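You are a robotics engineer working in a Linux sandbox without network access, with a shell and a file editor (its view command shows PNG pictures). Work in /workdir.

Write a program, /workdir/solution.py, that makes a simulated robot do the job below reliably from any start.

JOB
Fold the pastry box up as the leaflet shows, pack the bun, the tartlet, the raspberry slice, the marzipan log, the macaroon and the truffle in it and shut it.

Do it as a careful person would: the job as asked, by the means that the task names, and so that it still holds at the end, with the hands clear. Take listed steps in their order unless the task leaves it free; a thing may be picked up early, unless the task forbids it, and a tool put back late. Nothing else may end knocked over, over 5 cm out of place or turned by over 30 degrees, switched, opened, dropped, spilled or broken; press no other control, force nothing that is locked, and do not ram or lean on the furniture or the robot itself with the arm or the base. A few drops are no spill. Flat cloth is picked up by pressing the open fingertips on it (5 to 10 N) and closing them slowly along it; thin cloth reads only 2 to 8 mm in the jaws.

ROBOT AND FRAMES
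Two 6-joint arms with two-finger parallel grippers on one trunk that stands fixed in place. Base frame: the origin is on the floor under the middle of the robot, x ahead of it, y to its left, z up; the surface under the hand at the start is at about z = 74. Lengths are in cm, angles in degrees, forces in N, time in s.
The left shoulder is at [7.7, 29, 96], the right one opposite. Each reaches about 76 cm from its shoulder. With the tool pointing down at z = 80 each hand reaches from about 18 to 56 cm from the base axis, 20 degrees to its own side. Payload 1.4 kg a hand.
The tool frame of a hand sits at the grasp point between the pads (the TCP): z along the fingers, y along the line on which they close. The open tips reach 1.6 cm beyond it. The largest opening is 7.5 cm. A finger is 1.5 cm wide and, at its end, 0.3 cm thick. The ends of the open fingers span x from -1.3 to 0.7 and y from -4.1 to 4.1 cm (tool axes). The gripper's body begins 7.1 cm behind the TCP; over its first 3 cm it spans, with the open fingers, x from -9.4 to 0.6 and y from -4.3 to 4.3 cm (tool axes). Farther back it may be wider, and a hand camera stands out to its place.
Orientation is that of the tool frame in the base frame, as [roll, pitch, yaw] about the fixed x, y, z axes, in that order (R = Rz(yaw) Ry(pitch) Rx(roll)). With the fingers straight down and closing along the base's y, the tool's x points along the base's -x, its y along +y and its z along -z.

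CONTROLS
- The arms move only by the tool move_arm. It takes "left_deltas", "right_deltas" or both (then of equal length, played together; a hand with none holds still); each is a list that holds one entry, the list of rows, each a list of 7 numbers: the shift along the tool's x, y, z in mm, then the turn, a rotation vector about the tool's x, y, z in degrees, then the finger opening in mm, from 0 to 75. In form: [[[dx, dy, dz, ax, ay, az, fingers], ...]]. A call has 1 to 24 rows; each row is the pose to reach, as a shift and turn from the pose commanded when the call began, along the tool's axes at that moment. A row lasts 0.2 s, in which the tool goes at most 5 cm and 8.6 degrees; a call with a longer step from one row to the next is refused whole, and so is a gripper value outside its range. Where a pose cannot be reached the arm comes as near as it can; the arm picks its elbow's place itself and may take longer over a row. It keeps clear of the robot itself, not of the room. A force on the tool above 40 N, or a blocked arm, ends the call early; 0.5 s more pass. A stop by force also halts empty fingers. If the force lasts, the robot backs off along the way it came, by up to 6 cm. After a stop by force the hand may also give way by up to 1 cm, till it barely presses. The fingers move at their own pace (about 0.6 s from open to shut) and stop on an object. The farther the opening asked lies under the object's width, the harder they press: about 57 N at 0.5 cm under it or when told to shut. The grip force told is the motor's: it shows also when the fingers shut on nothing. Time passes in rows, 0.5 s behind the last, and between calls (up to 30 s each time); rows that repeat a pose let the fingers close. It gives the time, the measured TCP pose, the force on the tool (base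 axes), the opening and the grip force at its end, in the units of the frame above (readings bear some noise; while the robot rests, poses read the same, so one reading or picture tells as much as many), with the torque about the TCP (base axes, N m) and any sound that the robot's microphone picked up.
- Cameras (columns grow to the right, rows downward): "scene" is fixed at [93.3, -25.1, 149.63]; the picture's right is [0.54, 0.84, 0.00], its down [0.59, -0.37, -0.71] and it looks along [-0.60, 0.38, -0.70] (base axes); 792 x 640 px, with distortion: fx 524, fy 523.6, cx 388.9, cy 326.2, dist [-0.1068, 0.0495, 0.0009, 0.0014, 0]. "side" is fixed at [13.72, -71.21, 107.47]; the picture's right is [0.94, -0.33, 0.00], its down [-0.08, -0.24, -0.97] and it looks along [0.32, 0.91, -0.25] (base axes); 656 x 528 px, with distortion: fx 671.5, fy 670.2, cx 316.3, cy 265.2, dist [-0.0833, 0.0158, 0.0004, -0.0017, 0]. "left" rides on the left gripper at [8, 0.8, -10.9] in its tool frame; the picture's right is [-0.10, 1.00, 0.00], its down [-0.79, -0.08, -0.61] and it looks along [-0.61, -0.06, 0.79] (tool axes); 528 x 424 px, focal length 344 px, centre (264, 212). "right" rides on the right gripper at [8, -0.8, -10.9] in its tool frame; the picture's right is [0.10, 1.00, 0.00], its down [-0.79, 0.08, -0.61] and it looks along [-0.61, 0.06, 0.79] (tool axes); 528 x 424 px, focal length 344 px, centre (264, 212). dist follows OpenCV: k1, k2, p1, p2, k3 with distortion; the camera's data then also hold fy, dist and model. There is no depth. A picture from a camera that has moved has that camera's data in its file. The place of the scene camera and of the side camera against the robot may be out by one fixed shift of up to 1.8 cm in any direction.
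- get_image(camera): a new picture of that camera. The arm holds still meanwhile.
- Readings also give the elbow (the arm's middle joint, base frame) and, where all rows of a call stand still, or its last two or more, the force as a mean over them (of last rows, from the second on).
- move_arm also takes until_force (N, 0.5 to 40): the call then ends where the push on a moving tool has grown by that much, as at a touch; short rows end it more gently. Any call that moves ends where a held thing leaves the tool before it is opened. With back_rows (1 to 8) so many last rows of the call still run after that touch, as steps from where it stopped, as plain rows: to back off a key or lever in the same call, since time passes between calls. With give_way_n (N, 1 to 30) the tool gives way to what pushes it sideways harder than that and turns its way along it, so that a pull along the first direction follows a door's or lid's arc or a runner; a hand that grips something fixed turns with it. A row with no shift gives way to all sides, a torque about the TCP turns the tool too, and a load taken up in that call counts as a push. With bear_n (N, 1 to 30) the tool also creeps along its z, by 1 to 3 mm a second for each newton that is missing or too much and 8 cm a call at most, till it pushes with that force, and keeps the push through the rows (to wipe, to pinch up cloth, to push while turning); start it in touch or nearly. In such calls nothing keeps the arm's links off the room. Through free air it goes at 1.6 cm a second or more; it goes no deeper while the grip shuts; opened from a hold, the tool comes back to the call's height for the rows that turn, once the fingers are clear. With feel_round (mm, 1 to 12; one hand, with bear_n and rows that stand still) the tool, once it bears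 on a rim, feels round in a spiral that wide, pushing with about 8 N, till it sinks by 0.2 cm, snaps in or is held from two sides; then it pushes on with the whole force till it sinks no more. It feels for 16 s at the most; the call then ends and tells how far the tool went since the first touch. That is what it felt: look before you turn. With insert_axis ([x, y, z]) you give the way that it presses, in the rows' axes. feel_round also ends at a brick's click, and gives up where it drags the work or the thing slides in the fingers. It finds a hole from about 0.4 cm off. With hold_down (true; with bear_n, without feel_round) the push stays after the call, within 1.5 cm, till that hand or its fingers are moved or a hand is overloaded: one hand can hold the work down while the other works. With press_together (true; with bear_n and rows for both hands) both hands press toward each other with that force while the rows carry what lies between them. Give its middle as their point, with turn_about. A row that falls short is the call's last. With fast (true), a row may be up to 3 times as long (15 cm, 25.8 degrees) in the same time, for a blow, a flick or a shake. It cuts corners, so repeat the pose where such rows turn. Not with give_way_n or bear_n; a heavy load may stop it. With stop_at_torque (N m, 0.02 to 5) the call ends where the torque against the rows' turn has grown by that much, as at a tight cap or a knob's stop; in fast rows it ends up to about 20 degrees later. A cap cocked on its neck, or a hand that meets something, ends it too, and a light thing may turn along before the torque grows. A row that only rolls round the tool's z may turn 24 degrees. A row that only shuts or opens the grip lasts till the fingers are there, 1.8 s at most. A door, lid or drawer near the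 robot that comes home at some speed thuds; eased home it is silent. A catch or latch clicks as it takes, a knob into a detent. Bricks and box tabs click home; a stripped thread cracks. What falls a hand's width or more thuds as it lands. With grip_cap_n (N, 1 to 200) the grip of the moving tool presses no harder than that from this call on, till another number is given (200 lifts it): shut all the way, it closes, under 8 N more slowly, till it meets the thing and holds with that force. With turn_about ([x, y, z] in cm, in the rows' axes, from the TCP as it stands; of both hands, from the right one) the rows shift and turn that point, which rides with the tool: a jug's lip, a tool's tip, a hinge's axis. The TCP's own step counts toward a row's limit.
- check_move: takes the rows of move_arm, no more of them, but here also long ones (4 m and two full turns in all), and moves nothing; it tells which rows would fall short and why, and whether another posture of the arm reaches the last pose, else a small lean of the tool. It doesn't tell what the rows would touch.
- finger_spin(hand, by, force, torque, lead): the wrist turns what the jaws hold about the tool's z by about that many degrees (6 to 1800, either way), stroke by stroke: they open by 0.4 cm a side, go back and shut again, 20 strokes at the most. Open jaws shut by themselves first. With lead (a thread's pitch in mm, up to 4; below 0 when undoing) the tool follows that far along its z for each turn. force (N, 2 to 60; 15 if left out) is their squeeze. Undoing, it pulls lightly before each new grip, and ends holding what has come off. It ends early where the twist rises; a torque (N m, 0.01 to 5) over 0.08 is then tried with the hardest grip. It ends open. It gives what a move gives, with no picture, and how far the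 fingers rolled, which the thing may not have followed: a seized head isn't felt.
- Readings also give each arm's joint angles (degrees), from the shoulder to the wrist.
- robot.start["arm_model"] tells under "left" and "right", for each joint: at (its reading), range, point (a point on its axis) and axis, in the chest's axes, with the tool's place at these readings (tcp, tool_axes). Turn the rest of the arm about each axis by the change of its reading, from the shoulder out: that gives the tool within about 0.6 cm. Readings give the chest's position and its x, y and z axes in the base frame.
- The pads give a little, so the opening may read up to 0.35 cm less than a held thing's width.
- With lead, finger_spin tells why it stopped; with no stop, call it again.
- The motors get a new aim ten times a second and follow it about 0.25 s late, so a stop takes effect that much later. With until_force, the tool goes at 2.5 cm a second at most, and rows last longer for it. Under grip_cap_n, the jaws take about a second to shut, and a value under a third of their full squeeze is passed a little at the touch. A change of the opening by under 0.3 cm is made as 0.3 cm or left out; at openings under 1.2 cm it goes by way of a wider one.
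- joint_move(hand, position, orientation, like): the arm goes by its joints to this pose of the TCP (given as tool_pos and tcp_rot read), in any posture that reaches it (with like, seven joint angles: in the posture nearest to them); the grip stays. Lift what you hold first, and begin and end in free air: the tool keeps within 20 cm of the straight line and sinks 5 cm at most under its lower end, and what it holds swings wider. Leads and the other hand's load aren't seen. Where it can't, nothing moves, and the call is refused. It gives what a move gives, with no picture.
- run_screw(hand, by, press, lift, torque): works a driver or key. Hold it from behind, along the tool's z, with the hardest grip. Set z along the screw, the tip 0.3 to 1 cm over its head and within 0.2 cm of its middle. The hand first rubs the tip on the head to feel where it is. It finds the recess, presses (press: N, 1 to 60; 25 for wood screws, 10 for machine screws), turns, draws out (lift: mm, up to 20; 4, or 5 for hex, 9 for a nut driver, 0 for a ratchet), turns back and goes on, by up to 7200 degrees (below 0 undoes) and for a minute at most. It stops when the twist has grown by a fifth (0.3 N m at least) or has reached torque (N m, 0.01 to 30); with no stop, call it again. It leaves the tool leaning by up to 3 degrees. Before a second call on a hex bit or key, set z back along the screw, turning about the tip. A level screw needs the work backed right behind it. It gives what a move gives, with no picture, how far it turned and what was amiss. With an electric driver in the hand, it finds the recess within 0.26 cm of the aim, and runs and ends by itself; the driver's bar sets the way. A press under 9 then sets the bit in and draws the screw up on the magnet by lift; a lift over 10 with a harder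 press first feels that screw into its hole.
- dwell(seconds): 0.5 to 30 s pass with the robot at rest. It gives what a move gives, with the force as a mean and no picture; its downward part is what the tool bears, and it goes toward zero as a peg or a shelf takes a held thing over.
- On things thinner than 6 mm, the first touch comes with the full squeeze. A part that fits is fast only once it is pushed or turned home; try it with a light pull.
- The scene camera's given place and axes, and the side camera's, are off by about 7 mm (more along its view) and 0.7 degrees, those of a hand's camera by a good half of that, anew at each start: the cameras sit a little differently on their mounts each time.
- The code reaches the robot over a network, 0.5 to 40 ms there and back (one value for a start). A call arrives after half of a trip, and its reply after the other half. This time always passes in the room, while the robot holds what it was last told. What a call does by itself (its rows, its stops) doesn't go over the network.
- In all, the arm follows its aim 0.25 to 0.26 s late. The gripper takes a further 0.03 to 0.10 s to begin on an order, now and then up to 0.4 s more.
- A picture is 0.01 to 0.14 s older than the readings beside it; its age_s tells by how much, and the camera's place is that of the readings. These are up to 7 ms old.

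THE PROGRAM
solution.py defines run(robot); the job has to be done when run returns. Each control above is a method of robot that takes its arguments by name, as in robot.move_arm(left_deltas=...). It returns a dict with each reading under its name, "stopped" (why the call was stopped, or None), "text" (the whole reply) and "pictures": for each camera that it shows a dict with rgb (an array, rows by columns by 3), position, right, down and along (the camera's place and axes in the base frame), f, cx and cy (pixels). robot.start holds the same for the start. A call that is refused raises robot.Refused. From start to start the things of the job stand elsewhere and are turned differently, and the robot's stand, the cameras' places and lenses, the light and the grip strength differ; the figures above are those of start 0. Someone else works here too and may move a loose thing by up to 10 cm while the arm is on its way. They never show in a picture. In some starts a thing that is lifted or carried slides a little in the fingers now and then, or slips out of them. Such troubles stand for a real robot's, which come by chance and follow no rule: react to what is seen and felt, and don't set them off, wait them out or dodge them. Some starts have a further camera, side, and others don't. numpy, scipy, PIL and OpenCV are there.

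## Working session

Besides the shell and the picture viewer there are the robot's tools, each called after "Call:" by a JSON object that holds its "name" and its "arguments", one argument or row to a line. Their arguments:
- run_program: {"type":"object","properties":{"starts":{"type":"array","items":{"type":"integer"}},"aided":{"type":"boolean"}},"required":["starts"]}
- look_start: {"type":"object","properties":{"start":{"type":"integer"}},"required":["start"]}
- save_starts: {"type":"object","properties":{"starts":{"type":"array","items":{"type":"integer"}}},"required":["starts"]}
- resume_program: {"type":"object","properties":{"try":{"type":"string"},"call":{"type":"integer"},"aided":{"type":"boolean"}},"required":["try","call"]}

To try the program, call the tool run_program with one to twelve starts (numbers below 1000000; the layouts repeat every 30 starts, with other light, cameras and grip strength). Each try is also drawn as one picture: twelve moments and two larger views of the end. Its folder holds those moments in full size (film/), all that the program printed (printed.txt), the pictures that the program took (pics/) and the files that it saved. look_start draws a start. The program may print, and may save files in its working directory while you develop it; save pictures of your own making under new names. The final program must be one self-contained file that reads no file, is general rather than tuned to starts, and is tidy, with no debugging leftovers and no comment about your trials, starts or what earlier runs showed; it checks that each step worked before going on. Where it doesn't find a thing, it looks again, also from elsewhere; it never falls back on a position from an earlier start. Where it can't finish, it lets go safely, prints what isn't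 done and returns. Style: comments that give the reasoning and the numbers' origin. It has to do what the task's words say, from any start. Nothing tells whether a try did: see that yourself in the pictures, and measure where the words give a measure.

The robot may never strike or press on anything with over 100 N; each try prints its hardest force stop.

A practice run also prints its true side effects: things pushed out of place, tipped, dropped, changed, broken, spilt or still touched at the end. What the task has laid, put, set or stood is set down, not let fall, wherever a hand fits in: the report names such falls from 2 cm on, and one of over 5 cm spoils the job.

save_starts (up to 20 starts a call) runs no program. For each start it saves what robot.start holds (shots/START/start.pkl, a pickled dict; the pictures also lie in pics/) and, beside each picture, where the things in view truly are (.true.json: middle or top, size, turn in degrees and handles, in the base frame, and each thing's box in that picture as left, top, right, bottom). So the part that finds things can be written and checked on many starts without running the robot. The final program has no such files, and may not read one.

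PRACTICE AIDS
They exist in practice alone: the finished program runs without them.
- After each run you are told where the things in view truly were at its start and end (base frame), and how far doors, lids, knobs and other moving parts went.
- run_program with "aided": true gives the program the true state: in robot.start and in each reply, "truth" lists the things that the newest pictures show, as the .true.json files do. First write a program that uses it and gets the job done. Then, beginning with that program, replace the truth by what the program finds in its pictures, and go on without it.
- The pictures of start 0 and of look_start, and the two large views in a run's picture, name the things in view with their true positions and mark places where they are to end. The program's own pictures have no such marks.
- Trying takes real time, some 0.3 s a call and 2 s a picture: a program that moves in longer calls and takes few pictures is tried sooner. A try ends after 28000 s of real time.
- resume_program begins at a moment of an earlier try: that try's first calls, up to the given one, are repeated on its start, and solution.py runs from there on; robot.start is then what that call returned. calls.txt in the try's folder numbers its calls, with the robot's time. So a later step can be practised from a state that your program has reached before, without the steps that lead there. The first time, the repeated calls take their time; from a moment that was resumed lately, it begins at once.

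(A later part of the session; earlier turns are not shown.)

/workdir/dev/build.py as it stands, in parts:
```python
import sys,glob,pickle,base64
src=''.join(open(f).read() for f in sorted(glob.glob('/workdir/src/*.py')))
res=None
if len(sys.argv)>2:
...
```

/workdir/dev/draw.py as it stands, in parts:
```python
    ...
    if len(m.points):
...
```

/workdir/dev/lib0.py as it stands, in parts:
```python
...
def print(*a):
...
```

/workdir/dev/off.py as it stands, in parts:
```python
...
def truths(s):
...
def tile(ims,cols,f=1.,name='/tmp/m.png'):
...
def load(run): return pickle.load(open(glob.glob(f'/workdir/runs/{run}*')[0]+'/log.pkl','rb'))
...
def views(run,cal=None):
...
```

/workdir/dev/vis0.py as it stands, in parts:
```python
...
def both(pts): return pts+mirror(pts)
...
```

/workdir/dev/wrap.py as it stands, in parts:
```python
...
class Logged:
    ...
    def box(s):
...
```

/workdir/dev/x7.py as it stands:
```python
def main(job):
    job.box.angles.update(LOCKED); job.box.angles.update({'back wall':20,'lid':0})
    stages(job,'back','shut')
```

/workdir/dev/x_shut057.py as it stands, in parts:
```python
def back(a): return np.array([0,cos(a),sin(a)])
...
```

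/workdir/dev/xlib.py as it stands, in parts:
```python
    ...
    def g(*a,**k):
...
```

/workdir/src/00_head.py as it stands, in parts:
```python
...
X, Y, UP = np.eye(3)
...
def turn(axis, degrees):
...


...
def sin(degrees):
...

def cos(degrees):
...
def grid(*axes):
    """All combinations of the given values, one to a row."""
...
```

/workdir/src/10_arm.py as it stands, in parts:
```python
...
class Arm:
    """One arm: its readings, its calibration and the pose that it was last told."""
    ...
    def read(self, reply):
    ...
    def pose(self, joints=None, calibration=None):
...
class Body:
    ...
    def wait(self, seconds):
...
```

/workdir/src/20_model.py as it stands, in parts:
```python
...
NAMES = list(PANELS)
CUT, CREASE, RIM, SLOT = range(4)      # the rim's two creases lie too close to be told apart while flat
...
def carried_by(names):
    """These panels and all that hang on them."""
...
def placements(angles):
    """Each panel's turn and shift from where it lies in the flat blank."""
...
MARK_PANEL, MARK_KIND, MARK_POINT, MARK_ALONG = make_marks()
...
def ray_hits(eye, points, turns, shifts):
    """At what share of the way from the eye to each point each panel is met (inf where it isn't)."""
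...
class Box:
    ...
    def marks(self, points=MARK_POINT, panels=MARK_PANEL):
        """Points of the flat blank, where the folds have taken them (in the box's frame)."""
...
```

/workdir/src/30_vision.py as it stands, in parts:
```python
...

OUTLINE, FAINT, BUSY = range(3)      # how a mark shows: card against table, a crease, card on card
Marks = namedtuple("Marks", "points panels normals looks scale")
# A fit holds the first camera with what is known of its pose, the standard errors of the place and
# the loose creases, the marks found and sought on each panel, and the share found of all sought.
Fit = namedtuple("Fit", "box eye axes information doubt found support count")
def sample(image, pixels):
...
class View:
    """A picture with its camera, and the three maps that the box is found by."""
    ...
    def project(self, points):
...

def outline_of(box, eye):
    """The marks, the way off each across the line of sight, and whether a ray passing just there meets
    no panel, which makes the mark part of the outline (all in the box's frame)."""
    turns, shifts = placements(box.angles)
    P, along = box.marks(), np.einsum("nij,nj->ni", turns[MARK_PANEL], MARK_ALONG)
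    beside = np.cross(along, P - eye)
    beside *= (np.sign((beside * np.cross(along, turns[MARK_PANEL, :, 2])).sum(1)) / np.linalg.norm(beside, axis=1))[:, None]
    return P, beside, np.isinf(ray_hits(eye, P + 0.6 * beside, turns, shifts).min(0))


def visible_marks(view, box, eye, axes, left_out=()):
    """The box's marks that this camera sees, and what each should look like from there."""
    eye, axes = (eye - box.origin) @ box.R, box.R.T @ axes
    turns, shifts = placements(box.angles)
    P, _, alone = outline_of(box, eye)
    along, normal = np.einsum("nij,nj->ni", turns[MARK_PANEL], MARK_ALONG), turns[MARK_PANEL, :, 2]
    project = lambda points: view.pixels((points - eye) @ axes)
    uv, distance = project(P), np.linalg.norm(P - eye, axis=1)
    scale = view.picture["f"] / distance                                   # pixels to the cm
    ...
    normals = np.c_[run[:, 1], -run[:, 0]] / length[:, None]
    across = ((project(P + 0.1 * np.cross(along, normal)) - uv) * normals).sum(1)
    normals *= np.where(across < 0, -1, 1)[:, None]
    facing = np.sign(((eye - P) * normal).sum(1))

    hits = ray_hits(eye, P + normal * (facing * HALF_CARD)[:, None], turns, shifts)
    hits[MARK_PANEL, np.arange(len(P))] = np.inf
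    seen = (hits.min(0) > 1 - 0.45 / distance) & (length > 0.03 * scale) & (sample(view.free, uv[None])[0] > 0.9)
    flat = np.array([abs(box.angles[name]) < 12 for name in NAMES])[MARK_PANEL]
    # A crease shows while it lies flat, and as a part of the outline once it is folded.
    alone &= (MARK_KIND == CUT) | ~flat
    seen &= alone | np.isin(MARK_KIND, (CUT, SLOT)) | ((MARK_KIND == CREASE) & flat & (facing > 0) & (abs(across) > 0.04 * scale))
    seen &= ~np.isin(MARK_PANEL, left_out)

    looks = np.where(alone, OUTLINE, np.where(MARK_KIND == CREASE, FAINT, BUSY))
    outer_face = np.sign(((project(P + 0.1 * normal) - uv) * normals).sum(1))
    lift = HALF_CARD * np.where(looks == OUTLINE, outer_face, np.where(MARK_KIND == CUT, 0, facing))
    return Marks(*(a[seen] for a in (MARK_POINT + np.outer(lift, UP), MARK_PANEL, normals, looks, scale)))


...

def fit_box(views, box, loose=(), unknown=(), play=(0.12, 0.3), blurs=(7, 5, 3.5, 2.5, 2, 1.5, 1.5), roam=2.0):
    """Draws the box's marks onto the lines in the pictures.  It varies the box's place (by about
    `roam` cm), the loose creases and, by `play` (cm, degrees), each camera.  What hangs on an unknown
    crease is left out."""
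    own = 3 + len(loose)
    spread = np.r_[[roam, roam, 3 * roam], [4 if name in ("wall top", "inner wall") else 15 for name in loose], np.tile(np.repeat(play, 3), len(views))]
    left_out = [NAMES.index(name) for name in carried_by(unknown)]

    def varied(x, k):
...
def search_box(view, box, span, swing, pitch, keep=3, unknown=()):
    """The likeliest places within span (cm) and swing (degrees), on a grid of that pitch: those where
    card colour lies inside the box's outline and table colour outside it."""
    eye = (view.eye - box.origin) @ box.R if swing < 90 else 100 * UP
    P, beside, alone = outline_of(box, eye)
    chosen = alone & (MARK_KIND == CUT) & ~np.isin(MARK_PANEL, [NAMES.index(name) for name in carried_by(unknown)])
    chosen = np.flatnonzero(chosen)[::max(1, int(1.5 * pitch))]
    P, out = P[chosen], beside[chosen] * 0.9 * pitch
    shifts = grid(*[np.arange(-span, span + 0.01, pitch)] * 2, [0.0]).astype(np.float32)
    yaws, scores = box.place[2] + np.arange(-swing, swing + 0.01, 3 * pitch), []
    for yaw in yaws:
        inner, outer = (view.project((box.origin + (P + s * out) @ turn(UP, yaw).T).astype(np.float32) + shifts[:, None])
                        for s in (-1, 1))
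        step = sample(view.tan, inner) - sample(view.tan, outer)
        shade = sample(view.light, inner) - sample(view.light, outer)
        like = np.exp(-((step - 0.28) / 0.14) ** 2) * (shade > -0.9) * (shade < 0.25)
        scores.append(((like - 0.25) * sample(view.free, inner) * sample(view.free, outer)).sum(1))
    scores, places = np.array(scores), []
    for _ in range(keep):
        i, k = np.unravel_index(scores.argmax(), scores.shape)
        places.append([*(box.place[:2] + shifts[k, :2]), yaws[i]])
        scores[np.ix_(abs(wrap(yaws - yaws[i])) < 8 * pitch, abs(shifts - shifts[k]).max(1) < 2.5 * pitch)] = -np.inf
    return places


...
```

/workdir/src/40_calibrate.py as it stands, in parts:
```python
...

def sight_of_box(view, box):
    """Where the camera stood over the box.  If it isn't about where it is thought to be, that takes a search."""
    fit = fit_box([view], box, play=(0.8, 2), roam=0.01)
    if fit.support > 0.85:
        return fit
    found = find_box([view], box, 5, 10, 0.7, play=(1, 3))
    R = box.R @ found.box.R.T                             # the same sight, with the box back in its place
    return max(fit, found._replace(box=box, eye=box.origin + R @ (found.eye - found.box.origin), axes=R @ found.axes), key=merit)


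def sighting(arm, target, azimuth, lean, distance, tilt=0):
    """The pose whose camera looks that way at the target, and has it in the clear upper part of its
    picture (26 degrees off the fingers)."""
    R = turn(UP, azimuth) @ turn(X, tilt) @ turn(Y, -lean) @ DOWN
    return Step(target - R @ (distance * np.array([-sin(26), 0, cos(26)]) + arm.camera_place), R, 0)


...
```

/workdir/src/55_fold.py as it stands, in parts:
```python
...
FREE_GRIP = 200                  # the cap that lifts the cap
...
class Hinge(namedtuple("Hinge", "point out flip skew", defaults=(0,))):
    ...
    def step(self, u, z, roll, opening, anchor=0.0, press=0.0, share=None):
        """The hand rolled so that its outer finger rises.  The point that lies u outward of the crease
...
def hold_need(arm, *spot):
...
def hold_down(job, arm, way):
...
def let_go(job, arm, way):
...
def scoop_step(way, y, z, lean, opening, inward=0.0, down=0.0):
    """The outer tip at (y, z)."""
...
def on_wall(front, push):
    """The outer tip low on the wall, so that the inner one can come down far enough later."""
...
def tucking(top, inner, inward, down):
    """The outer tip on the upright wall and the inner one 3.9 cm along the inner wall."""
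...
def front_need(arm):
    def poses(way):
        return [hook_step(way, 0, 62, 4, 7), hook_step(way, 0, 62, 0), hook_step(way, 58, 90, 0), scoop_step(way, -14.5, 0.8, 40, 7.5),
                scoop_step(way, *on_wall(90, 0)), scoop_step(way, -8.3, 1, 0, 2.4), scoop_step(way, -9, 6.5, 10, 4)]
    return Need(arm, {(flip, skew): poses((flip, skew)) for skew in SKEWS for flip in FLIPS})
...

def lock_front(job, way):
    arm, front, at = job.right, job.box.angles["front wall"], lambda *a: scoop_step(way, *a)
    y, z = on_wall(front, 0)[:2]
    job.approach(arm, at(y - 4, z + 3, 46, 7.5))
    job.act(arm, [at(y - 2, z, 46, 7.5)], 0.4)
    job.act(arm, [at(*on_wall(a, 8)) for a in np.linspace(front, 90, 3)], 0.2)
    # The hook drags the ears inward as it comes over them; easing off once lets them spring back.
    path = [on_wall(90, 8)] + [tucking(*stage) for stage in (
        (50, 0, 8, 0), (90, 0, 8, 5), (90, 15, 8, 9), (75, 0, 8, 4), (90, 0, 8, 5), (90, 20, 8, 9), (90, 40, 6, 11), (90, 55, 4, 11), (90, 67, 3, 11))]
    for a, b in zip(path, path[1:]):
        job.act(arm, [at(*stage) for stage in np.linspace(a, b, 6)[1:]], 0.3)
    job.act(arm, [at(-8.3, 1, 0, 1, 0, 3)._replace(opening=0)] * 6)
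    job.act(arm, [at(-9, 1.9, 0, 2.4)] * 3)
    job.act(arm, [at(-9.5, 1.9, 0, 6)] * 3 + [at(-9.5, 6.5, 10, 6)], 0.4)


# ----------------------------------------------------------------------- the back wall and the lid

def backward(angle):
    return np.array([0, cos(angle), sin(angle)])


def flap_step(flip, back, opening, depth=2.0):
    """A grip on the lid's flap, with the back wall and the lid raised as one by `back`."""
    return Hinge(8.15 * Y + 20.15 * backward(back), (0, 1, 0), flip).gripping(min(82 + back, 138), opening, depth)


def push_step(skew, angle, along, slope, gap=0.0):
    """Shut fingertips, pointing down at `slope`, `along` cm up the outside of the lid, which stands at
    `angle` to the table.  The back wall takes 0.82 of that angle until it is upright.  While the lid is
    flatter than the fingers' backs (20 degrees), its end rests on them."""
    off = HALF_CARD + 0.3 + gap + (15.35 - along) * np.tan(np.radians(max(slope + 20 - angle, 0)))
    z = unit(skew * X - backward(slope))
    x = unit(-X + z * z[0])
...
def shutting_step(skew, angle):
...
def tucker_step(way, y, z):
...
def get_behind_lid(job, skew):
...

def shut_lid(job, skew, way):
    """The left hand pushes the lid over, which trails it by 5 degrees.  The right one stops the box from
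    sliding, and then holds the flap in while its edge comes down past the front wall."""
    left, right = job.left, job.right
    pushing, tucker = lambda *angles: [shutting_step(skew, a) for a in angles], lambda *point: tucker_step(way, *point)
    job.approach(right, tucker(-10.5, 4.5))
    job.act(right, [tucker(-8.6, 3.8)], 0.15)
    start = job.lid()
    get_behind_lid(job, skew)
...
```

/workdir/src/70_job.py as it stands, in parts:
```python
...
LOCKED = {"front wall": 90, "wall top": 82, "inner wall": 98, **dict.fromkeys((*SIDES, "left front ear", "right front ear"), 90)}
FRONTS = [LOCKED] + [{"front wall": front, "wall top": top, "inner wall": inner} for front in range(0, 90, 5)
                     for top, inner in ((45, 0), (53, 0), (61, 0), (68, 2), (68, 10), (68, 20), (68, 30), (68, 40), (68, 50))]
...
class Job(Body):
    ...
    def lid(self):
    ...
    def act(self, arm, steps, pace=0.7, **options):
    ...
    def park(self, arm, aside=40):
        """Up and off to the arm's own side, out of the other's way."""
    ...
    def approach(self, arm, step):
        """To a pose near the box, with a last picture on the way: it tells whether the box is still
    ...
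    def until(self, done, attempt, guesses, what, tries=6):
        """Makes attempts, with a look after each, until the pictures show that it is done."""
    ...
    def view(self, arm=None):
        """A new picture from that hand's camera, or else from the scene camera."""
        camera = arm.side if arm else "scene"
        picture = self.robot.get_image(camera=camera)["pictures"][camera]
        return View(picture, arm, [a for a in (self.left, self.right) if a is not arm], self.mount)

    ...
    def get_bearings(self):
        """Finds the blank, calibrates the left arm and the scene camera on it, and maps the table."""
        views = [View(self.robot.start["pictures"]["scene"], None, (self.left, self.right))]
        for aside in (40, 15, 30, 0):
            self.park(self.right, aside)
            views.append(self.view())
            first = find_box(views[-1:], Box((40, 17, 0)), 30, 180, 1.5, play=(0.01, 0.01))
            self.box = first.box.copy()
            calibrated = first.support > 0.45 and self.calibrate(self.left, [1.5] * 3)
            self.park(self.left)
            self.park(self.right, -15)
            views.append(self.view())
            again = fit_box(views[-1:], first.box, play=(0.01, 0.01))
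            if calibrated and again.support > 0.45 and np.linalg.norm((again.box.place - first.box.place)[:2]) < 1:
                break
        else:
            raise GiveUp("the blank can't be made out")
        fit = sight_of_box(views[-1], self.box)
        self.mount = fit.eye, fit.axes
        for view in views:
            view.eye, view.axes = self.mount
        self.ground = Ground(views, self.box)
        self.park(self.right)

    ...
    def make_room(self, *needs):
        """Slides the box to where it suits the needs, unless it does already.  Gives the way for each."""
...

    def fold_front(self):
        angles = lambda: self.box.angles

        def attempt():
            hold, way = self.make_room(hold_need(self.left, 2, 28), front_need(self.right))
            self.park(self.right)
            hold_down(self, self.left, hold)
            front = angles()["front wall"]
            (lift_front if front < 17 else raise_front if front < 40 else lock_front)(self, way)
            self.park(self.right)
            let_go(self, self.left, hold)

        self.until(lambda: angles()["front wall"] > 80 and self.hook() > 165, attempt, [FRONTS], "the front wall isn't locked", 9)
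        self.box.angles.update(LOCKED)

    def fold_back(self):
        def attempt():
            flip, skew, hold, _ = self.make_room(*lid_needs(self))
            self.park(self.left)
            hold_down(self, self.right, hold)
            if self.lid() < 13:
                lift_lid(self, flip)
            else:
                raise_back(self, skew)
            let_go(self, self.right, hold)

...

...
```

```bash
cd /workdir; python - <<'E'
import re
def sub(f,a,b):
    s=open(f).read(); assert s.count(a)==1,(f,a,s.count(a)); open(f,'w').write(s.replace(a,b))
def between(f,a,b,new):
    s=open(f).read(); i=s.index(a); j=s.index(b,i) if b else len(s); open(f,'w').write(s[:i]+new+s[j:])
V='src/30_vision.py'; C='src/40_calibrate.py'; F='src/55_fold.py'; J='src/70_job.py'
between(C,'def sight_of_box','def sighting','''def sight_of_box(view, box):
    """Where the camera stood over the box."""
    return fit_box([view], box, play=(1.2, 3), roam=0.01, blurs=FAR_BLURS)


''')
sub(V,'''OUTLINE, FAINT, BUSY = range(3)      # how a mark shows: card against table, a crease, card on card
''','''OUTLINE, FAINT, BUSY = range(3)      # how a mark shows: card against table, a crease, card on card
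BLURS = 7, 5, 3.5, 2.5, 2, 1.5, 1.5  # how far, in pixels, a mark feels for its line in each round of a fit
FAR_BLURS = (20, 20, 14, 14, 10, 10) + BLURS
''')
sub(V,'blurs=(7, 5, 3.5, 2.5, 2, 1.5, 1.5), roam=2.0','blurs=BLURS, roam=2.0')
between(V,'def outline_of','def visible_marks','''def flat_marks(box):
    return np.array([abs(box.angles[name]) < 12 for name in NAMES])[MARK_PANEL]


def outline_of(box, eye):
    """The marks, the way off each across the line of sight, and whether the mark is part of the outline:
    an edge or a folded crease, beside which a ray meets no panel (all in the box's frame)."""
    turns, shifts = placements(box.angles)
    P, along = box.marks(), np.einsum("nij,nj->ni", turns[MARK_PANEL], MARK_ALONG)
    beside = np.cross(along, P - eye)
    beside *= (np.sign((beside * np.cross(along, turns[MARK_PANEL, :, 2])).sum(1)) / np.linalg.norm(beside, axis=1))[:, None]
    return P, beside, np.isinf(ray_hits(eye, P + 0.6 * beside, turns, shifts).min(0)) & ((MARK_KIND == CUT) | ~flat_marks(box))


''')
between(V,'    flat = np.array([abs(box.angles[name]) < 12','    seen &= ~np.isin(MARK_PANEL, left_out)','''    flat_crease = (MARK_KIND == CREASE) & flat_marks(box) & (facing > 0) & (abs(across) > 0.04 * scale)
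    seen &= alone | np.isin(MARK_KIND, (CUT, SLOT)) | flat_crease
''')
sub(V,'''    chosen = alone & (MARK_KIND == CUT) & ~np.isin(MARK_PANEL, [NAMES.index(name) for name in carried_by(unknown)])
    chosen = np.flatnonzero(chosen)[::max(1, int(1.5 * pitch))]
''','''    chosen = alone & ~np.isin(MARK_PANEL, [NAMES.index(name) for name in carried_by(unknown)])
    chosen = np.flatnonzero(chosen)[::max(1, int(1.5 * pitch))]
    if not len(chosen):
        return [box.place]
''')
sub(J,'''        fit = sight_of_box(views[-1], self.box)
''','''        # The scene camera's true pose is the one from which the blank shows where the hand has found it.
        view, R = views[-1], self.box.R @ again.box.R.T
        view.eye, view.axes = self.box.origin + R @ (view.eye - again.box.origin), R @ view.axes
        fit = fit_box([view], self.box, play=(0.8, 2), roam=0.01)
''')
between(F,'def lock_front','# ----------------------------------------------------------------------- the back wall','''def lock_front(job, way):
    """Tells whether the tabs have clicked."""
    arm, front, hook, at = job.right, job.box.angles["front wall"], job.hook(), lambda *a: scoop_step(way, *a)
    y, z = on_wall(front, 0)[:2]
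    job.approach(arm, at(y - 4, z + 3, 46, 7.5))
    job.act(arm, [at(y - 2, z, 46, 7.5)], 0.4)
    job.act(arm, [at(*on_wall(a, 8)) for a in np.linspace(front, 90, 3)], 0.2)
    # The hook drags the ears inward as it comes over them; easing off once lets them spring back.  It
    # pushes back with 1 N for every 6 degrees that it is bent from where it rests.
    stages = [(50, 0, 8), (90, 0, 8), (90, 15, 8), (75, 0, 8), (90, 0, 8), (90, 20, 8), (90, 40, 6), (90, 55, 4), (90, 67, 3)]
    path = [on_wall(90, 8)] + [tucking(top, inner, inward, np.clip((top + inner - min(hook, 60 + job.box.angles["inner wall"])) / 5.5, 0, 11))
                               for top, inner, inward in stages if top + inner > hook - 15]
    for a, b in zip(path, path[1:]):
        job.act(arm, [at(*stage) for stage in np.linspace(a, b, 6)[1:]], 0.3)
    job.heard = ""
    squeezing = lambda z, down: at(-8.3, z, 0, 1, 0, down)._replace(opening=0)
    job.act(arm, [at(-8.3, 1.8, 0, 2.3)] * 2, 0.3)
    for _ in range(2):
        # The full squeeze brings the tabs over their slots, and a light one, sliding down, draws them in.
        job.act(arm, [squeezing(1.8, 0)] * 6, grip_cap_n=FREE_GRIP)
        job.act(arm, [squeezing(1.8, 0)] * 3, grip_cap_n=8)
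        job.act(arm, [squeezing(1.2, 6)] + [squeezing(0.7, 12)] * 6 + [squeezing(1, 3)], 0.15, grip_cap_n=8)
        job.act(arm, [at(-9, 1.9, 0, 2.4)] * 3 + [at(-9, 7, 0, 2.4), at(-7.6, 7, 36, 0)], 0.4, grip_cap_n=FREE_GRIP)
        # The backs of the fingers press the rim's inner edge down, which takes the tabs home.
        job.act(arm, [at(-6.8, 5.5, 36, 0)] + [at(-6.8, 4.5, 36, 0, 0, 5)] * 8 + [at(-7.6, 7, 36, 0)], 0.2)
        if "click" in job.heard:
            return True
        job.act(arm, [at(-9.3, 7, 0, 6), at(-9.3, 1.8, 0, 6), at(-8.5, 1.8, 0, 2.3)], 0.3)
    job.act(arm, [at(-9.5, 1.9, 0, 6)] * 3 + [at(-9.5, 6.5, 10, 6)], 0.4)
    return "click" in job.heard


''')
between(F,'def shut_lid',None,'''def on_flap(angle):
    """Where the fingertips meet the lid's flap, 3 cm from its crease, when it is folded this far and the
    lid stands 20 degrees open."""
    _, y, z = 8.05 * Y + 4.8 * UP + 15.35 * backward(160) + 3 * backward(160 + angle) + 0.4 * backward(70 + angle)
    return y, z


def shut_lid(job, skew, way):
    """The left hand pushes the lid over, which trails it by 5 degrees.  The right one stops the box from
    sliding, and then holds the flap in while its edge comes down past the front wall."""
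    left, right = job.left, job.right
    pushing, tucker = lambda *angles: [shutting_step(skew, a) for a in angles], lambda *point: tucker_step(way, *point)
    job.approach(right, tucker(-10.5, 4.5))
    job.act(right, [tucker(-8.6, 3.8)], 0.15)
    start = job.lid()
    get_behind_lid(job, skew)
    job.box.angles.update({"back wall": 52, "lid": 52})   # where it springs back to if it isn't held
    job.act(left, pushing(*np.linspace(start, 156, 18)), 0.25)
    job.act(left, pushing(160, 164), 0.15)
    job.act(right, [tucker(-11.5, 5), tucker(-11.5, 9.5)], 0.3)
    job.act(right, [tucker(*on_flap(a)) for a in range(35, 126, 15)], 0.15)
    job.act(left, pushing(*np.linspace(164, 175, 8)), 0.3,
            along=[job.box.step(tucker(*point)) for point in np.linspace(on_flap(125), (-6.3, 5.7), 8)])
    # A flap that stands on the wall holds the hand 1.2 cm up; pushing on would bend it out.
    if (left.pose()[0] - job.box.step(*pushing(175)).tip)[2] > 0.95:
        job.act(left, pushing(168, 156), 0.15)
        job.act(right, [tucker(-14, 6)])
        job.act(left, pushing(*np.linspace(156, 100, 10)), 0.3)
        return job.act(left, [push_step(skew, 100, 9, 50, 4), push_step(skew, 100, 21, 50, 4)], 0.4)
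    job.act(left, pushing(179), 0.15)
    job.act(right, [tucker(-9.5, 6.5)], 0.15)
    job.act(left, pushing(185, 192), 0.15)
    job.wait(8)
    job.act(left, pushing(185, 178), 0.15)
    job.act(right, [tucker(-14, 9)])
    job.act(left, [push_step(skew, 178, 9, 60, 5)], 0.15)


''')
between(J,'    def fold_front','    def fold_back','''    def fold_front(self):
        """A wall whose tabs have missed their slots looks locked for a minute or two, so it takes the click, too."""
        angles = lambda: self.box.angles

        def attempt():
            hold, way = self.make_room(hold_need(self.left, 2, 28), front_need(self.right))
            self.park(self.right)
            hold_down(self, self.left, hold)
            front = angles()["front wall"]
            if self.hook() < 140:
                (lift_front if front < 17 else raise_front if front < 40 else lock_front)(self, way)
            if self.hook() >= 140 or front >= 40:
                latch_front(self, way)
            self.park(self.right)
            let_go(self, self.left, hold)

        self.heard = ""
        self.until(lambda: angles()["front wall"] > 80 and self.hook() > 165 and "click" in self.heard, attempt, [FRONTS],
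                   "the front wall isn't locked", 12)
        self.box.angles.update(LOCKED)

''')
E
```

```text
(no output)
```

```bash
cd /workdir; cat > dev/ed.py <<'E'
def sub(f,a,b):
    s=open(f).read(); assert s.count(a)==1,(f,a,s.count(a)); open(f,'w').write(s.replace(a,b))
def between(f,a,b,new):
    s=open(f).read(); i=s.index(a); j=s.index(b,i) if b else len(s); open(f,'w').write(s[:i]+new+s[j:])
H,A,M,V,C,G,P,F,K,J=['/workdir/src/'+n+'.py' for n in '00_head 10_arm 20_model 30_vision 40_calibrate 45_ground 50_plan 55_fold 60_pastry 70_job'.split()]
E
python - <<'E'
exec(open('/workdir/dev/ed.py').read())
between(F,'def lock_front','# ----------------------------------------------------------------------- the back wall','''def tuck_front(job, way):
    """Pushes the wall upright and the inner wall down inside it.  The hand ends astride both."""
    arm, front, hook, at = job.right, job.box.angles["front wall"], job.hook(), lambda *a: scoop_step(way, *a)
    y, z = on_wall(front, 0)[:2]
    job.approach(arm, at(y - 4, z + 3, 46, 7.5))
    job.act(arm, [at(y - 2, z, 46, 7.5)], 0.4)
    job.act(arm, [at(*on_wall(a, 8)) for a in np.linspace(front, 90, 3)], 0.2)
    # The hook drags the ears inward as it comes over them; easing off once lets them spring back.  It
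    # pushes back with 1 N for every 5.5 degrees that it is bent from where it rests.
    stages = [(50, 0, 8), (90, 0, 8), (90, 15, 8), (75, 0, 8), (90, 0, 8), (90, 20, 8), (90, 40, 6), (90, 55, 4), (90, 67, 3)]
    path = [on_wall(90, 8)] + [tucking(top, inner, inward, np.clip((top + inner - max(hook, 58)) / 5.5, 0, 11))
                               for top, inner, inward in stages if hook < 80 or top + inner > hook - 5]
    for a, b in zip(path, path[1:]):
        job.act(arm, [at(*stage) for stage in np.linspace(a, b, 6)[1:]], 0.3)


def lock_front(job, way):
    arm, at = job.right, lambda *a: scoop_step(way, *a)
    squeezing = lambda z, down: at(-8.3, z, 0, 1, 0, down)._replace(opening=0)
    astride = [at(-9.3, 7, 0, 6), at(-9.3, 1.8, 0, 6)]
    if job.hook() < 145:
        tuck_front(job, way)
    else:
        job.approach(arm, astride[0])
        job.act(arm, astride, 0.3)
    job.heard = ""
    for again in (True, False):
        # The full squeeze brings the tabs over their slots, and a light one, sliding down, draws them in.
        job.act(arm, [at(-8.3, 1.8, 0, 2.3)] * 2 + [squeezing(1.8, 0)] * 6)
        if not 0.7 < arm.opening < 1.1:                   # the two walls with an ear between them read 0.85
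            break
        job.act(arm, [squeezing(1.8, 0)] * 3, grip_cap_n=8)
        job.act(arm, [squeezing(1.2, 6)] + [squeezing(0.7, 12)] * 6 + [squeezing(1, 3)], 0.15, grip_cap_n=8)
        job.act(arm, [at(-9, 1.9, 0, 2.4)] * 3 + [at(-9, 7, 0, 2.4), at(-7.6, 7, 36, 0)], 0.4, grip_cap_n=FREE_GRIP)
        # The backs of the fingers press the rim's inner edge down, which takes the tabs home.
        job.act(arm, [at(-6.8, 5.5, 36, 0)] + [at(-6.8, 4.5, 36, 0, 0, 5)] * 8 + [at(-7.6, 7, 36, 0)], 0.2)
        if "click" in job.heard or not again:
            return
        job.act(arm, astride, 0.3)
    job.act(arm, [at(-9.5, 1.9, 0, 6)] * 3 + [at(-9.5, 6.5, 10, 6)], 0.4)


''')
sub(J,'''            if self.hook() < 140:
                (lift_front if front < 17 else raise_front if front < 40 else lock_front)(self, way)
            if self.hook() >= 140 or front >= 40:
                latch_front(self, way)
''','''            (lift_front if front < 17 else raise_front if front < 40 else lock_front)(self, way)
''')
sub(J,'''        picture = self.robot.get_image(camera=camera)["pictures"][camera]
        return View(picture, arm,''','''        reply = self.robot.get_image(camera=camera)
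        self.heard += reply["text"]
        return View(reply["pictures"][camera], arm,''')
sub(F,'''scoop_step(way, -8.3, 1, 0, 2.4), scoop_step(way, -9, 6.5, 10, 4)]''','''scoop_step(way, -8.3, 1, 0, 2.4), scoop_step(way, -9, 7, 0, 4)]''')
E
cat dev/t10.py | head -30; time python dev/t10.py 2>&1 | tail -12 | cut -c1-150
echo "def main(job): job.shut()" > dev/x7.py; python dev/build.py x7 066_start14 back
```

```text
exec(open('/workdir/dev/off.py').read())
SH={'front wall':'F','wall top':'T','inner wall':'I','back wall':'B','lid':'L','lid flap':'LF','right side':'rS','left side':'lS','right front ear':'rFE','left front ear':'lFE','right back ear':'rBE','left back ear':'lBE','right lid wing':'rW','left lid wing':'lW'}
def case(f):
    d=pickle.load(open(f,'rb')); vs=[]
    for pic,arms in d['pics']:
        A={}
        for h in arms: A[h]=Arm.__new__(Arm); A[h].__dict__.update(arms[h])
        vs.append(View(pic,A['left'],[A['right']]))
    b=Box(*d['belief']); t=Box(*d['truth']); N=d['names']; st=d['stage']
    if 'front wall' in N: G=[FRONTS]
    elif st=='ears' and 'wall top' in N: G=[sweep('wall top')]; b.angles['inner wall']=0; t.angles['wall top']+=t.angles['inner wall']
    elif 'back wall' in N: G=[LIDS]
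    elif st in('front','wings'): G=[sweep(n) for n in N if 'lid' in n]
    elif st in('flap','back'): G=[]
    else: G=[sweep(n,112 if 'ear' in n else 102) for n in N]
    if st in('front','wings','flap','back'): b.angles.update(LOCKED)
    return vs,b,t,G
def one(f):
    vs,b,t,G=case(f); t0=time.time(); fit=make_out(vs,b,G); e=fit.box.place-t.place; e[2]=wrap(e[2]); ns=[n for g in G for n in g[-1]]
    worst=max([abs(fit.box.angles[n]-t.angles[n]) for n in ns]+[0])
    return worst,f'{os.path.basename(f)[:-4]} err {e.round(1)} '+' '.join(f'{SH[n]}={fit.box.angles[n]:.0f}/{t.angles[n]:.0f}' for n in ns)+f' s{fit.support:.2f} {time.time()-t0:.1f}s',e,fit.support
if __name__=='__main__':
    from multiprocessing import Pool
    cv2.setNumThreads(1)
    fs=sorted(sum([glob.glob(f'/workdir/looks/{p}*') for p in sys.argv[1:] or ['']],[]))
    with Pool(2) as p: R=p.map(one,fs)
    for w,txt,e,s in R:
        if w>4 or abs(e[:2]).max()>.35 or s<.7: print(txt)
    print(len(R),'rms',np.sqrt(np.mean([r[2]**2 for r in R],0)),'median worst',np.median([r[0] for r in R]),'support',np.median([r[3] for r in R]))
062_start7_0164 err [-0.5 -0.2 -1.5] lS=65/56 s0.76 1.2s
065_start22_0266 err [-0.  -0.1 -0.7] rFE=86/76 rBE=90/91 lFE=74/76 lBE=91/90 s0.92 5.9s
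065_start22_0366 err [-0.  -0.1 -0.7] F=22/24 T=55/60 I=13/4 s0.93 4.1s
065_start22_0385 err [ 0.  -0.1 -0.9] F=41/44 T=63/56 I=2/4 s0.91 4.2s
065_start22_0415 err [ 0.1 -0.  -0.1] F=50/54 T=60/61 I=23/18 s0.92 3.8s
065_start22_0450 err [ 0.1 -0.1 -0.9] F=90/90 T=75/80 I=99/98 s0.89 4.1s
065_start22_0514 err [-0.2 -0.1 -0.1] lW=64/56 s0.94 1.4s
065_start22_0654 err [-0.1  0.1 -0.3] rW=53/57 s0.91 1.7s
065_start22_0906 err [ 0.5  1.7 -0.4] B=72/52 L=36/53 s0.84 6.4s
065_start22_0962 err [-0.  -0.2 -0.6] B=24/13 L=76/77 s0.84 7.0s
165 rms [0.11 0.16 0.47] median worst 1.1478225032448464 support 0.908675799086758
resume 066_start14 676
real	2m21.813s
user	4m10.911s
sys	0m1.149s
```

Call:
{"name": "resume_program", "arguments": {
  "try": "066_start14",
  "call": 676,
  "aided": true
}}

```text
start 14: the program ran to its end; ended at 1695 s after 29 calls; force stops 0; side effects: none; picture: runs/071_start14/film.png
truly, at the start (base frame, cm): pastry box middle [41.2, 24.9, 74.1], turned -86.0 degrees; bun middle [27.3, 1.1, 75.8], turned 9.0 degrees; pastry box inside top [41.3, 24.9, 74.3], turned -86.0 degrees; tartlet middle [36.8, 2.6, 75.6], turned 9.0 degrees; raspberry slice middle [28.6, -7.3, 75.7], turned 9.0 degrees; marzipan log middle [38.1, -5.8, 75.9], turned 9.0 degrees; macaroon middle [29.8, -15.7, 75.9], turned 9.0 degrees; truffle middle [39.3, -14.3, 75.9], turned 9.0 degrees; pastry board middle [33.3, -6.6, 74.4], turned 9.0 degrees; pastry box front wall middle [30.6, 24.1, 74.1], turned to -0.0 degrees (shut 90.0, open 0.0); pastry box wall top middle [27.9, 23.9, 74.1], turned to -0.0 degrees (shut 90.0, open 0.0); pastry box right front ear middle [31.3, 12.5, 74.1], turned to -0.0 degrees (shut 90.0, open 0.0); pastry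 box right side middle [42.0, 13.3, 74.1], turned to 0.0 degrees (shut 90.0, open 0.0); pastry box inner wall middle [25.2, 23.7, 74.1], turned to 0.0 degrees (shut 90.0, open 0.0); pastry box left front ear middle [29.6, 35.6, 74.1], turned to -0.0 degrees (shut 90.0, open 0.0); pastry box left side middle [40.3, 36.4, 74.1], turned to 0.0 degrees (shut 90.0, open 0.0)
truly, at the end (base frame, cm): pastry box middle [37.7, 20.4, 74.1], turned 0.0 degrees; bun middle [27.3, 1.0, 75.8], turned 8.0 degrees; pastry box inside top [37.7, 20.6, 74.3], turned 0.0 degrees; tartlet middle [36.8, 2.4, 75.6], turned 8.0 degrees; raspberry slice middle [28.5, -7.4, 75.7], turned 8.0 degrees; marzipan log middle [38.0, -6.0, 75.9], turned 8.0 degrees; macaroon middle [29.8, -15.8, 75.9], turned 8.0 degrees; truffle middle [39.3, -14.4, 75.9], turned 8.0 degrees; pastry box back wall middle [37.7, 28.7, 76.6], turned to 87.4 degrees (shut 90.0, open 0.0); pastry box left back ear middle [31.2, 28.2, 76.6], turned to 89.6 degrees (shut 90.0, open 0.0); pastry box right back ear middle [44.2, 28.2, 76.6], turned to 89.4 degrees (shut 90.0, open 0.0); pastry box lid middle [37.7, 21.1, 79.0], turned to 92.5 degrees (shut 90.0, open 0.0); pastry box left lid wing middle [29.0, 20.8, 77.1], turned to 88.6 degrees (shut 90.0, open 0.0); pastry box left side middle [28.5, 20.4, 76.6], turned to 89.5 degrees (shut 90.0, open 0.0); pastry box right lid wing middle [46.3, 20.8, 77.1], turned to 92.4 degrees (shut 90.0, open 0.0); pastry box right side middle [46.9, 20.4, 76.6], turned to 89.5 degrees (shut 90.0, open 0.0)
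truly, parts that move: pastry box front wall turns from 90 (shut) to 0 (open) degrees: -0 at the start, -2.1 to 94.1 on the way, 89.5 at the end; pastry box wall top turns from 90 (shut) to 0 (open) degrees: -0 at the start, -0.2 to 101.1 on the way, 80.9 at the end; pastry box right front ear turns from 90 (shut) to 0 (open) degrees: -0 at the start, -6 to 129.6 on the way, 89.6 at the end; pastry box right side turns from 90 (shut) to 0 (open) degrees: 0 at the start, 0 to 138.7 on the way, 89.5 at the end; pastry box inner wall turns from 90 (shut) to 0 (open) degrees: 0 at the start, -0.1 to 109.1 on the way, 98.2 at the end; pastry box left front ear turns from 90 (shut) to 0 (open) degrees: -0 at the start, -4.7 to 128.7 on the way, 89.6 at the end; pastry box left side turns from 90 (shut) to 0 (open) degrees: 0 at the start, 0 to 137.8 on the way, 89.5 at the end; pastry box back wall turns from 90 (shut) to 0 (open) degrees: -0 at the start, -0.8 to 90.5 on the way, 87.4 at the end
```

```bash
cd /workdir; cat runs/071*/out.txt | cut -c1-120
```

```text
677 l -13.1,24.7,21.86 z-0,0 o0.00 g46 f3,1,3 F=90 T=80.8 I=98.2 B=43 L=9 LF=78 rS=89 rFE=90 rBE=90 rW=92 lS=89 lFE=90 l
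>> 677 shut_lid 0 (-1, 0)
678 r 0.5,-10.3,8.14 z1,45 o0.00 g42 f-0,-0,2
680 r 0.2,-10.4,5.02 z1,45 o0.00 g42 f-1,-1,1
681 r -0.1,-10.5,4.54 z1,45 o0.00 g42 f-1,-0,-0
682 r -0.1,-8.8,3.98 z0,45 o0.00 g42 f-5,-4,2
683 l 0.3,25.0,22.55 z26,-18 o0.00 g46 f1,2,2
685 l 0.2,24.9,22.34 z26,-18 o0.00 g46 f1,0,1
686 l 0.0,20.8,12.45 z26,-44 o0.00 g46 f2,5,-1
687 l 0.3,3.6,12.02 z28,-30 o0.00 g46 f-1,1,2 L=34 @38.0,20.3,-0.2 t0
688 l 0.3,0.9,9.31 z28,-27 o0.00 g46 f-0,3,5 L=60
689 l 0.3,0.4,8.13 z27,-26 o0.00 g46 f0,2,2 L=69
690 r -0.3,-11.0,9.05 z-0,45 o0.00 g41 f-1,-0,-1 B=90
691 r -0.1,-6.4,6.72 z-0,44 o0.00 g42 f-2,-5,1 LF=106
692 l 0.2,-0.3,6.66 z28,-26 o0.00 g46 f-0,2,3 L=80 LF=104 @38.2,20.6,-0.2 t0
692 r -0.4,-6.8,5.31 z-1,43 o0.00 g42 f-0,-2,1
693 l 0.2,-0.5,6.19 z28,-26 o0.00 g46 f-0,2,3 L=84 LF=95
694 r -0.5,-9.4,6.31 z-0,45 o0.00 g42 f3,2,-0
695 l 0.2,-0.6,4.86 z29,-28 o0.00 g46 f-2,2,8 L=92 LF=88 @38.9,20.3,-0.2 t0
696 l 0.2,-0.6,4.86 z29,-28 o0.00 g46 f-2,1,8
697 l -0.4,-0.5,5.43 z26,-27 o0.00 g46 f-0,1,-2 LF=87 @38.2,20.4,-0.2 t0
698 r -0.0,-13.5,8.76 z0,45 o0.00 g42 f5,3,-2 B=87
699 l -0.4,-0.3,10.23 z26,-26 o0.00 g46 f-1,-1,-2
700 r -13.6,-65.7,21.73 z-0,0 o0.00 g41 f2,-2,1
701 l -6.7,-1.3,17.23 z10,9 o0.00 g46 f1,-0,2
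703 l -4.8,12.4,23.81 z3,-5 o0.00 g46 f1,-0,-0
704 l -1.2,17.2,17.57 z0,-14 o0.00 g46 f1,-0,3 rS=90
>> 705 look @38.3,20.9,-1 err 0.2,0.5,-0.6 B=99/87 L=78/92 LF=80/87 s0.87
END 705 None
```

```bash
cd /workdir; cat > dev/t14.py <<'E'
exec(open('/workdir/dev/off.py').read())
log=load('058'); ims=[]
for e in log:
    if e[1]=='get_image':
        c=e[2]['camera']; print(e[0],c,end='; ')
        if c=='right': ims.append(e[3]['pictures'][c]['rgb'][:330])
print(len(ims)); tile(ims[:6],3,1)
E
python dev/t14.py; python - <<'E'
import json,glob
t=json.load(open(glob.glob('/workdir/shots/0/pics/*scene.true.json')[0]))
for x in t['things']:
    if 'box' not in x['name']: print(x)
E
```

```text
493 scene; 496 right; 500 right; 503 right; 507 right; 510 right; 514 right; 517 right; 521 right; 525 right; 529 right; 532 right; 536 right; 539 right; 543 right; 546 right; 550 right; 553 right; 557 right; 560 right; 564 right; 567 right; 571 right; 574 right; 578 right; 24
{'name': 'bun', 'centre': [49.1, -23.4, 75.8], 'size': [5.0, 5.0, 2.0], 'yaw': 162.0, 'tilt': 0, 'foot_top_z': [74.8, 76.8], 'box': [227, 485, 260, 517]}
{'name': 'tartlet', 'centre': [40.0, -20.3, 75.6], 'size': [5.0, 5.0, 1.6], 'yaw': 162.0, 'tilt': 0, 'foot_top_z': [74.8, 76.4], 'box': [224, 433, 255, 462]}
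{'name': 'raspberry slice', 'centre': [51.8, -15.3, 75.7], 'size': [5.4, 3.2, 1.8], 'yaw': 162.0, 'tilt': 0, 'foot_top_z': [74.8, 76.6], 'box': [285, 469, 311, 509]}
{'name': 'marzipan log', 'centre': [42.7, -12.3, 75.9], 'size': [5.4, 2.6, 2.2], 'yaw': 162.0, 'tilt': 0, 'foot_top_z': [74.8, 77.0], 'box': [281, 421, 301, 456]}
{'name': 'macaroon', 'centre': [54.5, -7.2, 75.9], 'size': [3.8, 3.8, 2.2], 'yaw': 162.0, 'tilt': 0, 'foot_top_z': [74.8, 77.0], 'box': [340, 466, 363, 490]}
{'name': 'truffle', 'centre': [45.4, -4.2, 75.9], 'size': [3.3, 3.3, 2.2], 'yaw': 162.0, 'tilt': 0, 'foot_top_z': [74.8, 77.0], 'box': [331, 418, 350, 437]}
{'name': 'pastry board', 'centre': [47.2, -13.8, 74.4], 'size': [20.0, 27.0, 0.8], 'yaw': 162.0, 'tilt': 0, 'foot_top_z': [74.0, 74.8], 'box': [211, 402, 390, 545]}
```

View /tmp/m.png

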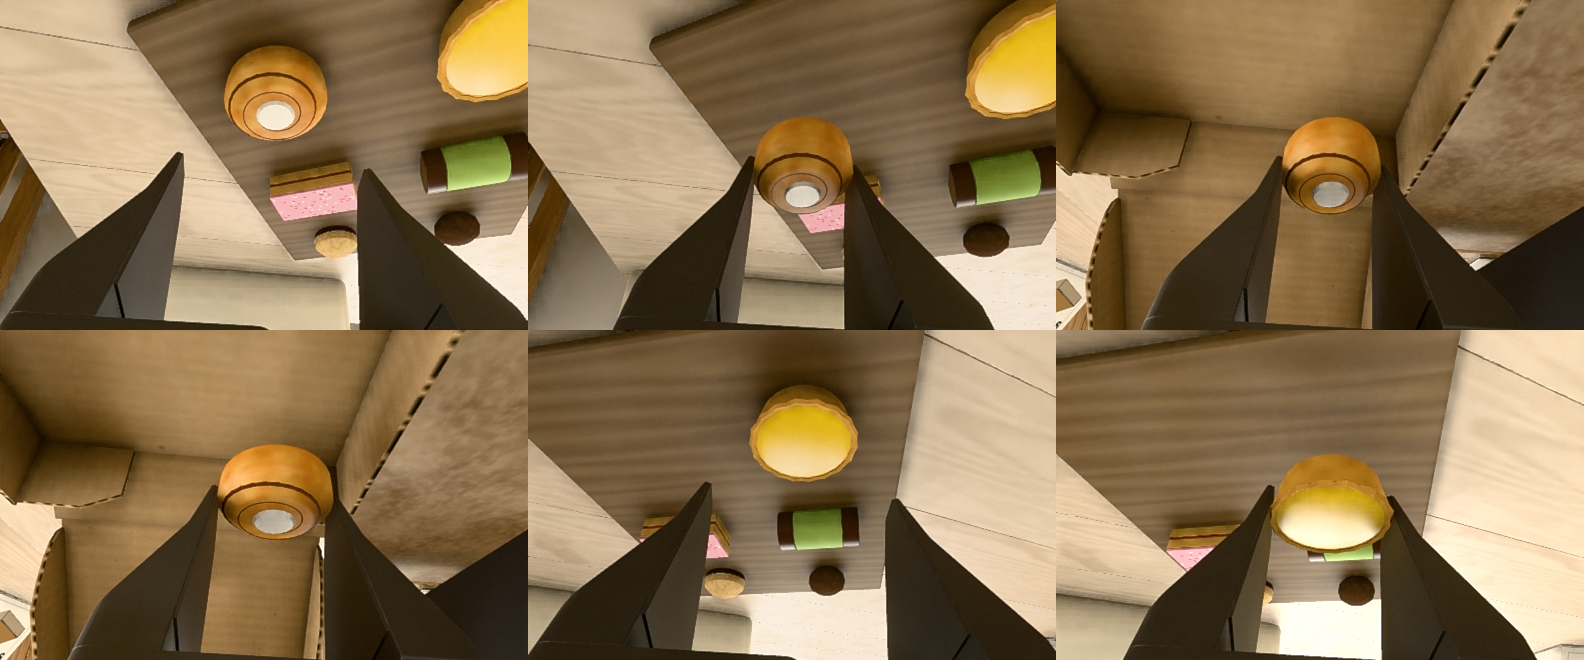

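```bash
cd /workdir; ls shots | wc -l; cat > dev/t15.py <<'E'
exec(open('/workdir/dev/off.py').read())
PN=['bun','tartlet','raspberry slice','marzipan log','macaroon','truffle']
rows=[[] for _ in PN]
for s in sorted(map(int,os.listdir('/workdir/shots'))):
    im=start(s)['pictures']['right']['rgb']; T=json.load(open(glob.glob(f'/workdir/shots/{s}/pics/*right.true.json')[0]))['things']
    for t in T:
        if t['name'] in PN:
            l,u,r,b=t['box']
            if l>3 and u>3 and r<524 and b<300:
                c=np.array([(l+r)/2,(u+b)/2]); w=max(r-l,b-u)*1.5
                rows[PN.index(t['name'])].append(cv2.resize(cv2.getRectSubPix(im,(int(w),int(w)),tuple(map(float,c))),(96,96)))
print([len(r) for r in rows]); tile(sum([(r+[r[0]*0]*16)[:16] for r in rows],[]),16)
E
python dev/t15.py
```

```text
30Traceback (most recent call last):
  File "/workdir/dev/t15.py", line 8, in <module>
    l,u,r,b=t['box']
            ~^^^^^^^
KeyError: 'box'
```

View /tmp/m.png

```text
The path /tmp/m.png does not exist. Please provide a valid path.
```

```bash
cd /workdir; sed -i "s/if t\['name'\] in PN:/if t['name'] in PN and 'box' in t:/" dev/t15.py; python dev/t15.py
```

```text
[11, 14, 11, 16, 12, 14]
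```

View /tmp/m.png

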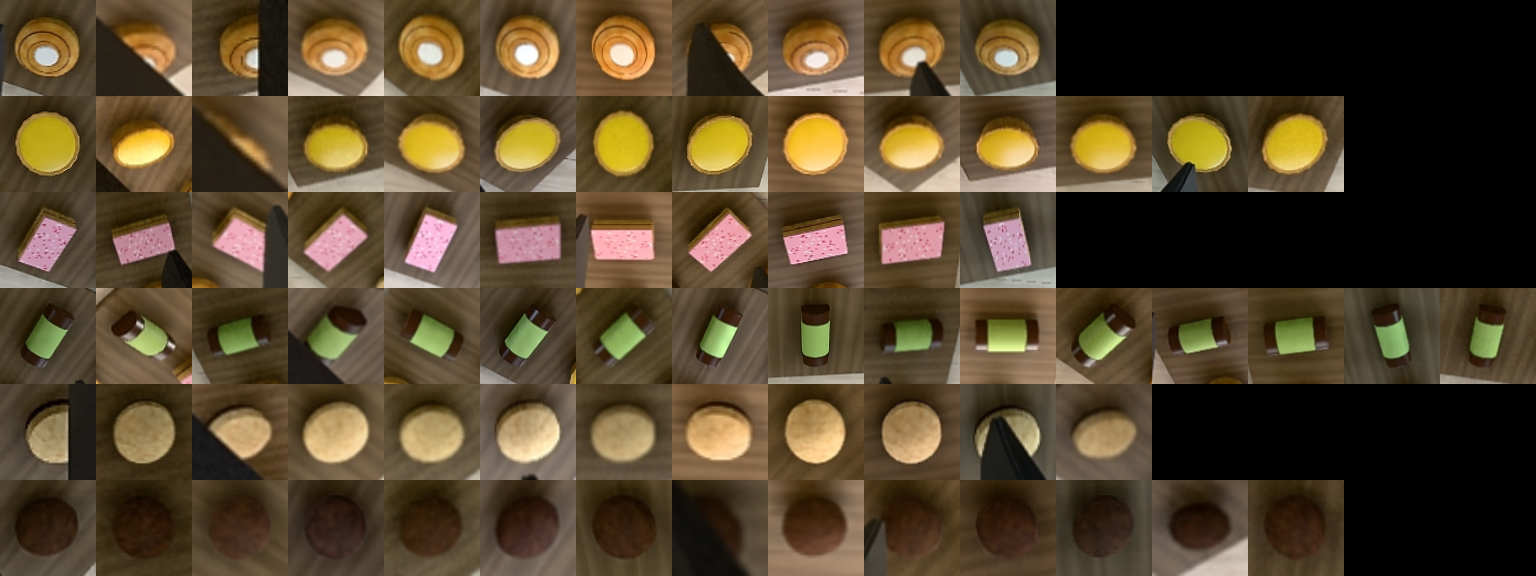

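```bash
cd /workdir; cat > dev/t15.py <<'E'
exec(open('/workdir/dev/off.py').read())
PN=['bun','tartlet','raspberry slice','marzipan log','macaroon','truffle']
def lab(im):
    l=np.log(cv2.GaussianBlur(im.astype(np.float32)+4,(0,0),1)); return np.dstack([l.mean(2),l[...,0]-l[...,1],l[...,1]-l[...,2]])
D={n:[] for n in PN+['table','card','board']}
for s in sorted(map(int,os.listdir('/workdir/shots'))):
    st=start(s); A=[Arm(h,st) for h in('left','right')]; v=View(st['pictures']['right'],A[1],A[:1]); im=lab(v.rgb); T=truths(s)
    if 'pastry board' not in T: continue
    b=T['pastry board']; R=turn(UP,b['yaw']); c=np.array(b['centre'])
    def med(P):
        uv=v.project(P)[None]; ok=sample(v.free,uv)[0]>.9
        return np.median(sample(im,uv)[0][ok],0) if ok.sum()>15 else None
    board=med(c+grid(np.arange(-8,8.1),np.arange(-11,11.1),[.4])@R.T)
    if board is None: continue
    D['board'].append(board); g=grid(np.arange(-18,18.1),np.arange(-21,21.1),[-.4]); g=g[(abs(g[:,0])>13)|(abs(g[:,1])>16.5)]; t=med(c+g@R.T)
    if t is not None: D['table'].append(t-board)
    for t in json.load(open(glob.glob(f'/workdir/shots/{s}/pics/*right.true.json')[0]))['things']:
        if t['name'] in PN and 'box' in t:
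            l,u,r,bb=t['box']; cx,cy=(l+r)/2,(u+bb)/2; w=min(r-l,bb-u)
            if l>3 and u>3 and r<524 and bb<300 and v.free[u:bb,l:r].mean()>.9:
                an=np.linspace(0,6.28,40); rad=w*(.27 if t['name']=='bun' else .17)
                D[t['name']].append(np.median(sample(im,np.c_[cx+rad*np.cos(an),cy+rad*np.sin(an)][None])[0],0)-board)
for n,x in D.items():
    if x: x=np.array(x); print(n,len(x),'med',np.median(x,0),'min',x.min(0),'max',x.max(0))
E
python dev/t15.py
```

```text
bun 5 med [0.4  0.15 0.38] min [0.18 0.12 0.28] max [0.46 0.15 0.49]
tartlet 11 med [ 0.58 -0.06  1.01] min [ 0.4  -0.1   0.47] max [ 0.9  -0.02  1.5 ]
raspberry slice 7 med [ 1.01  0.11 -0.57] min [ 0.91  0.09 -0.64] max [ 1.06  0.15 -0.4 ]
marzipan log 14 med [ 0.56 -0.42  0.21] min [ 0.2  -0.49  0.11] max [ 0.78 -0.34  0.39]
macaroon 8 med [ 0.76 -0.05 -0.05] min [ 0.42 -0.08 -0.16] max [0.82 0.   0.16]
truffle 11 med [-0.7   0.28  0.24] min [-1.15  0.24 -0.13] max [-0.5   0.38  0.47]
table 15 med [ 0.92 -0.15 -0.34] min [ 0.63 -0.18 -0.46] max [ 1.   -0.1  -0.12]
board 15 med [4.22 0.22 0.39] min [3.94 0.1  0.22] max [4.64 0.26 0.6 ]
```

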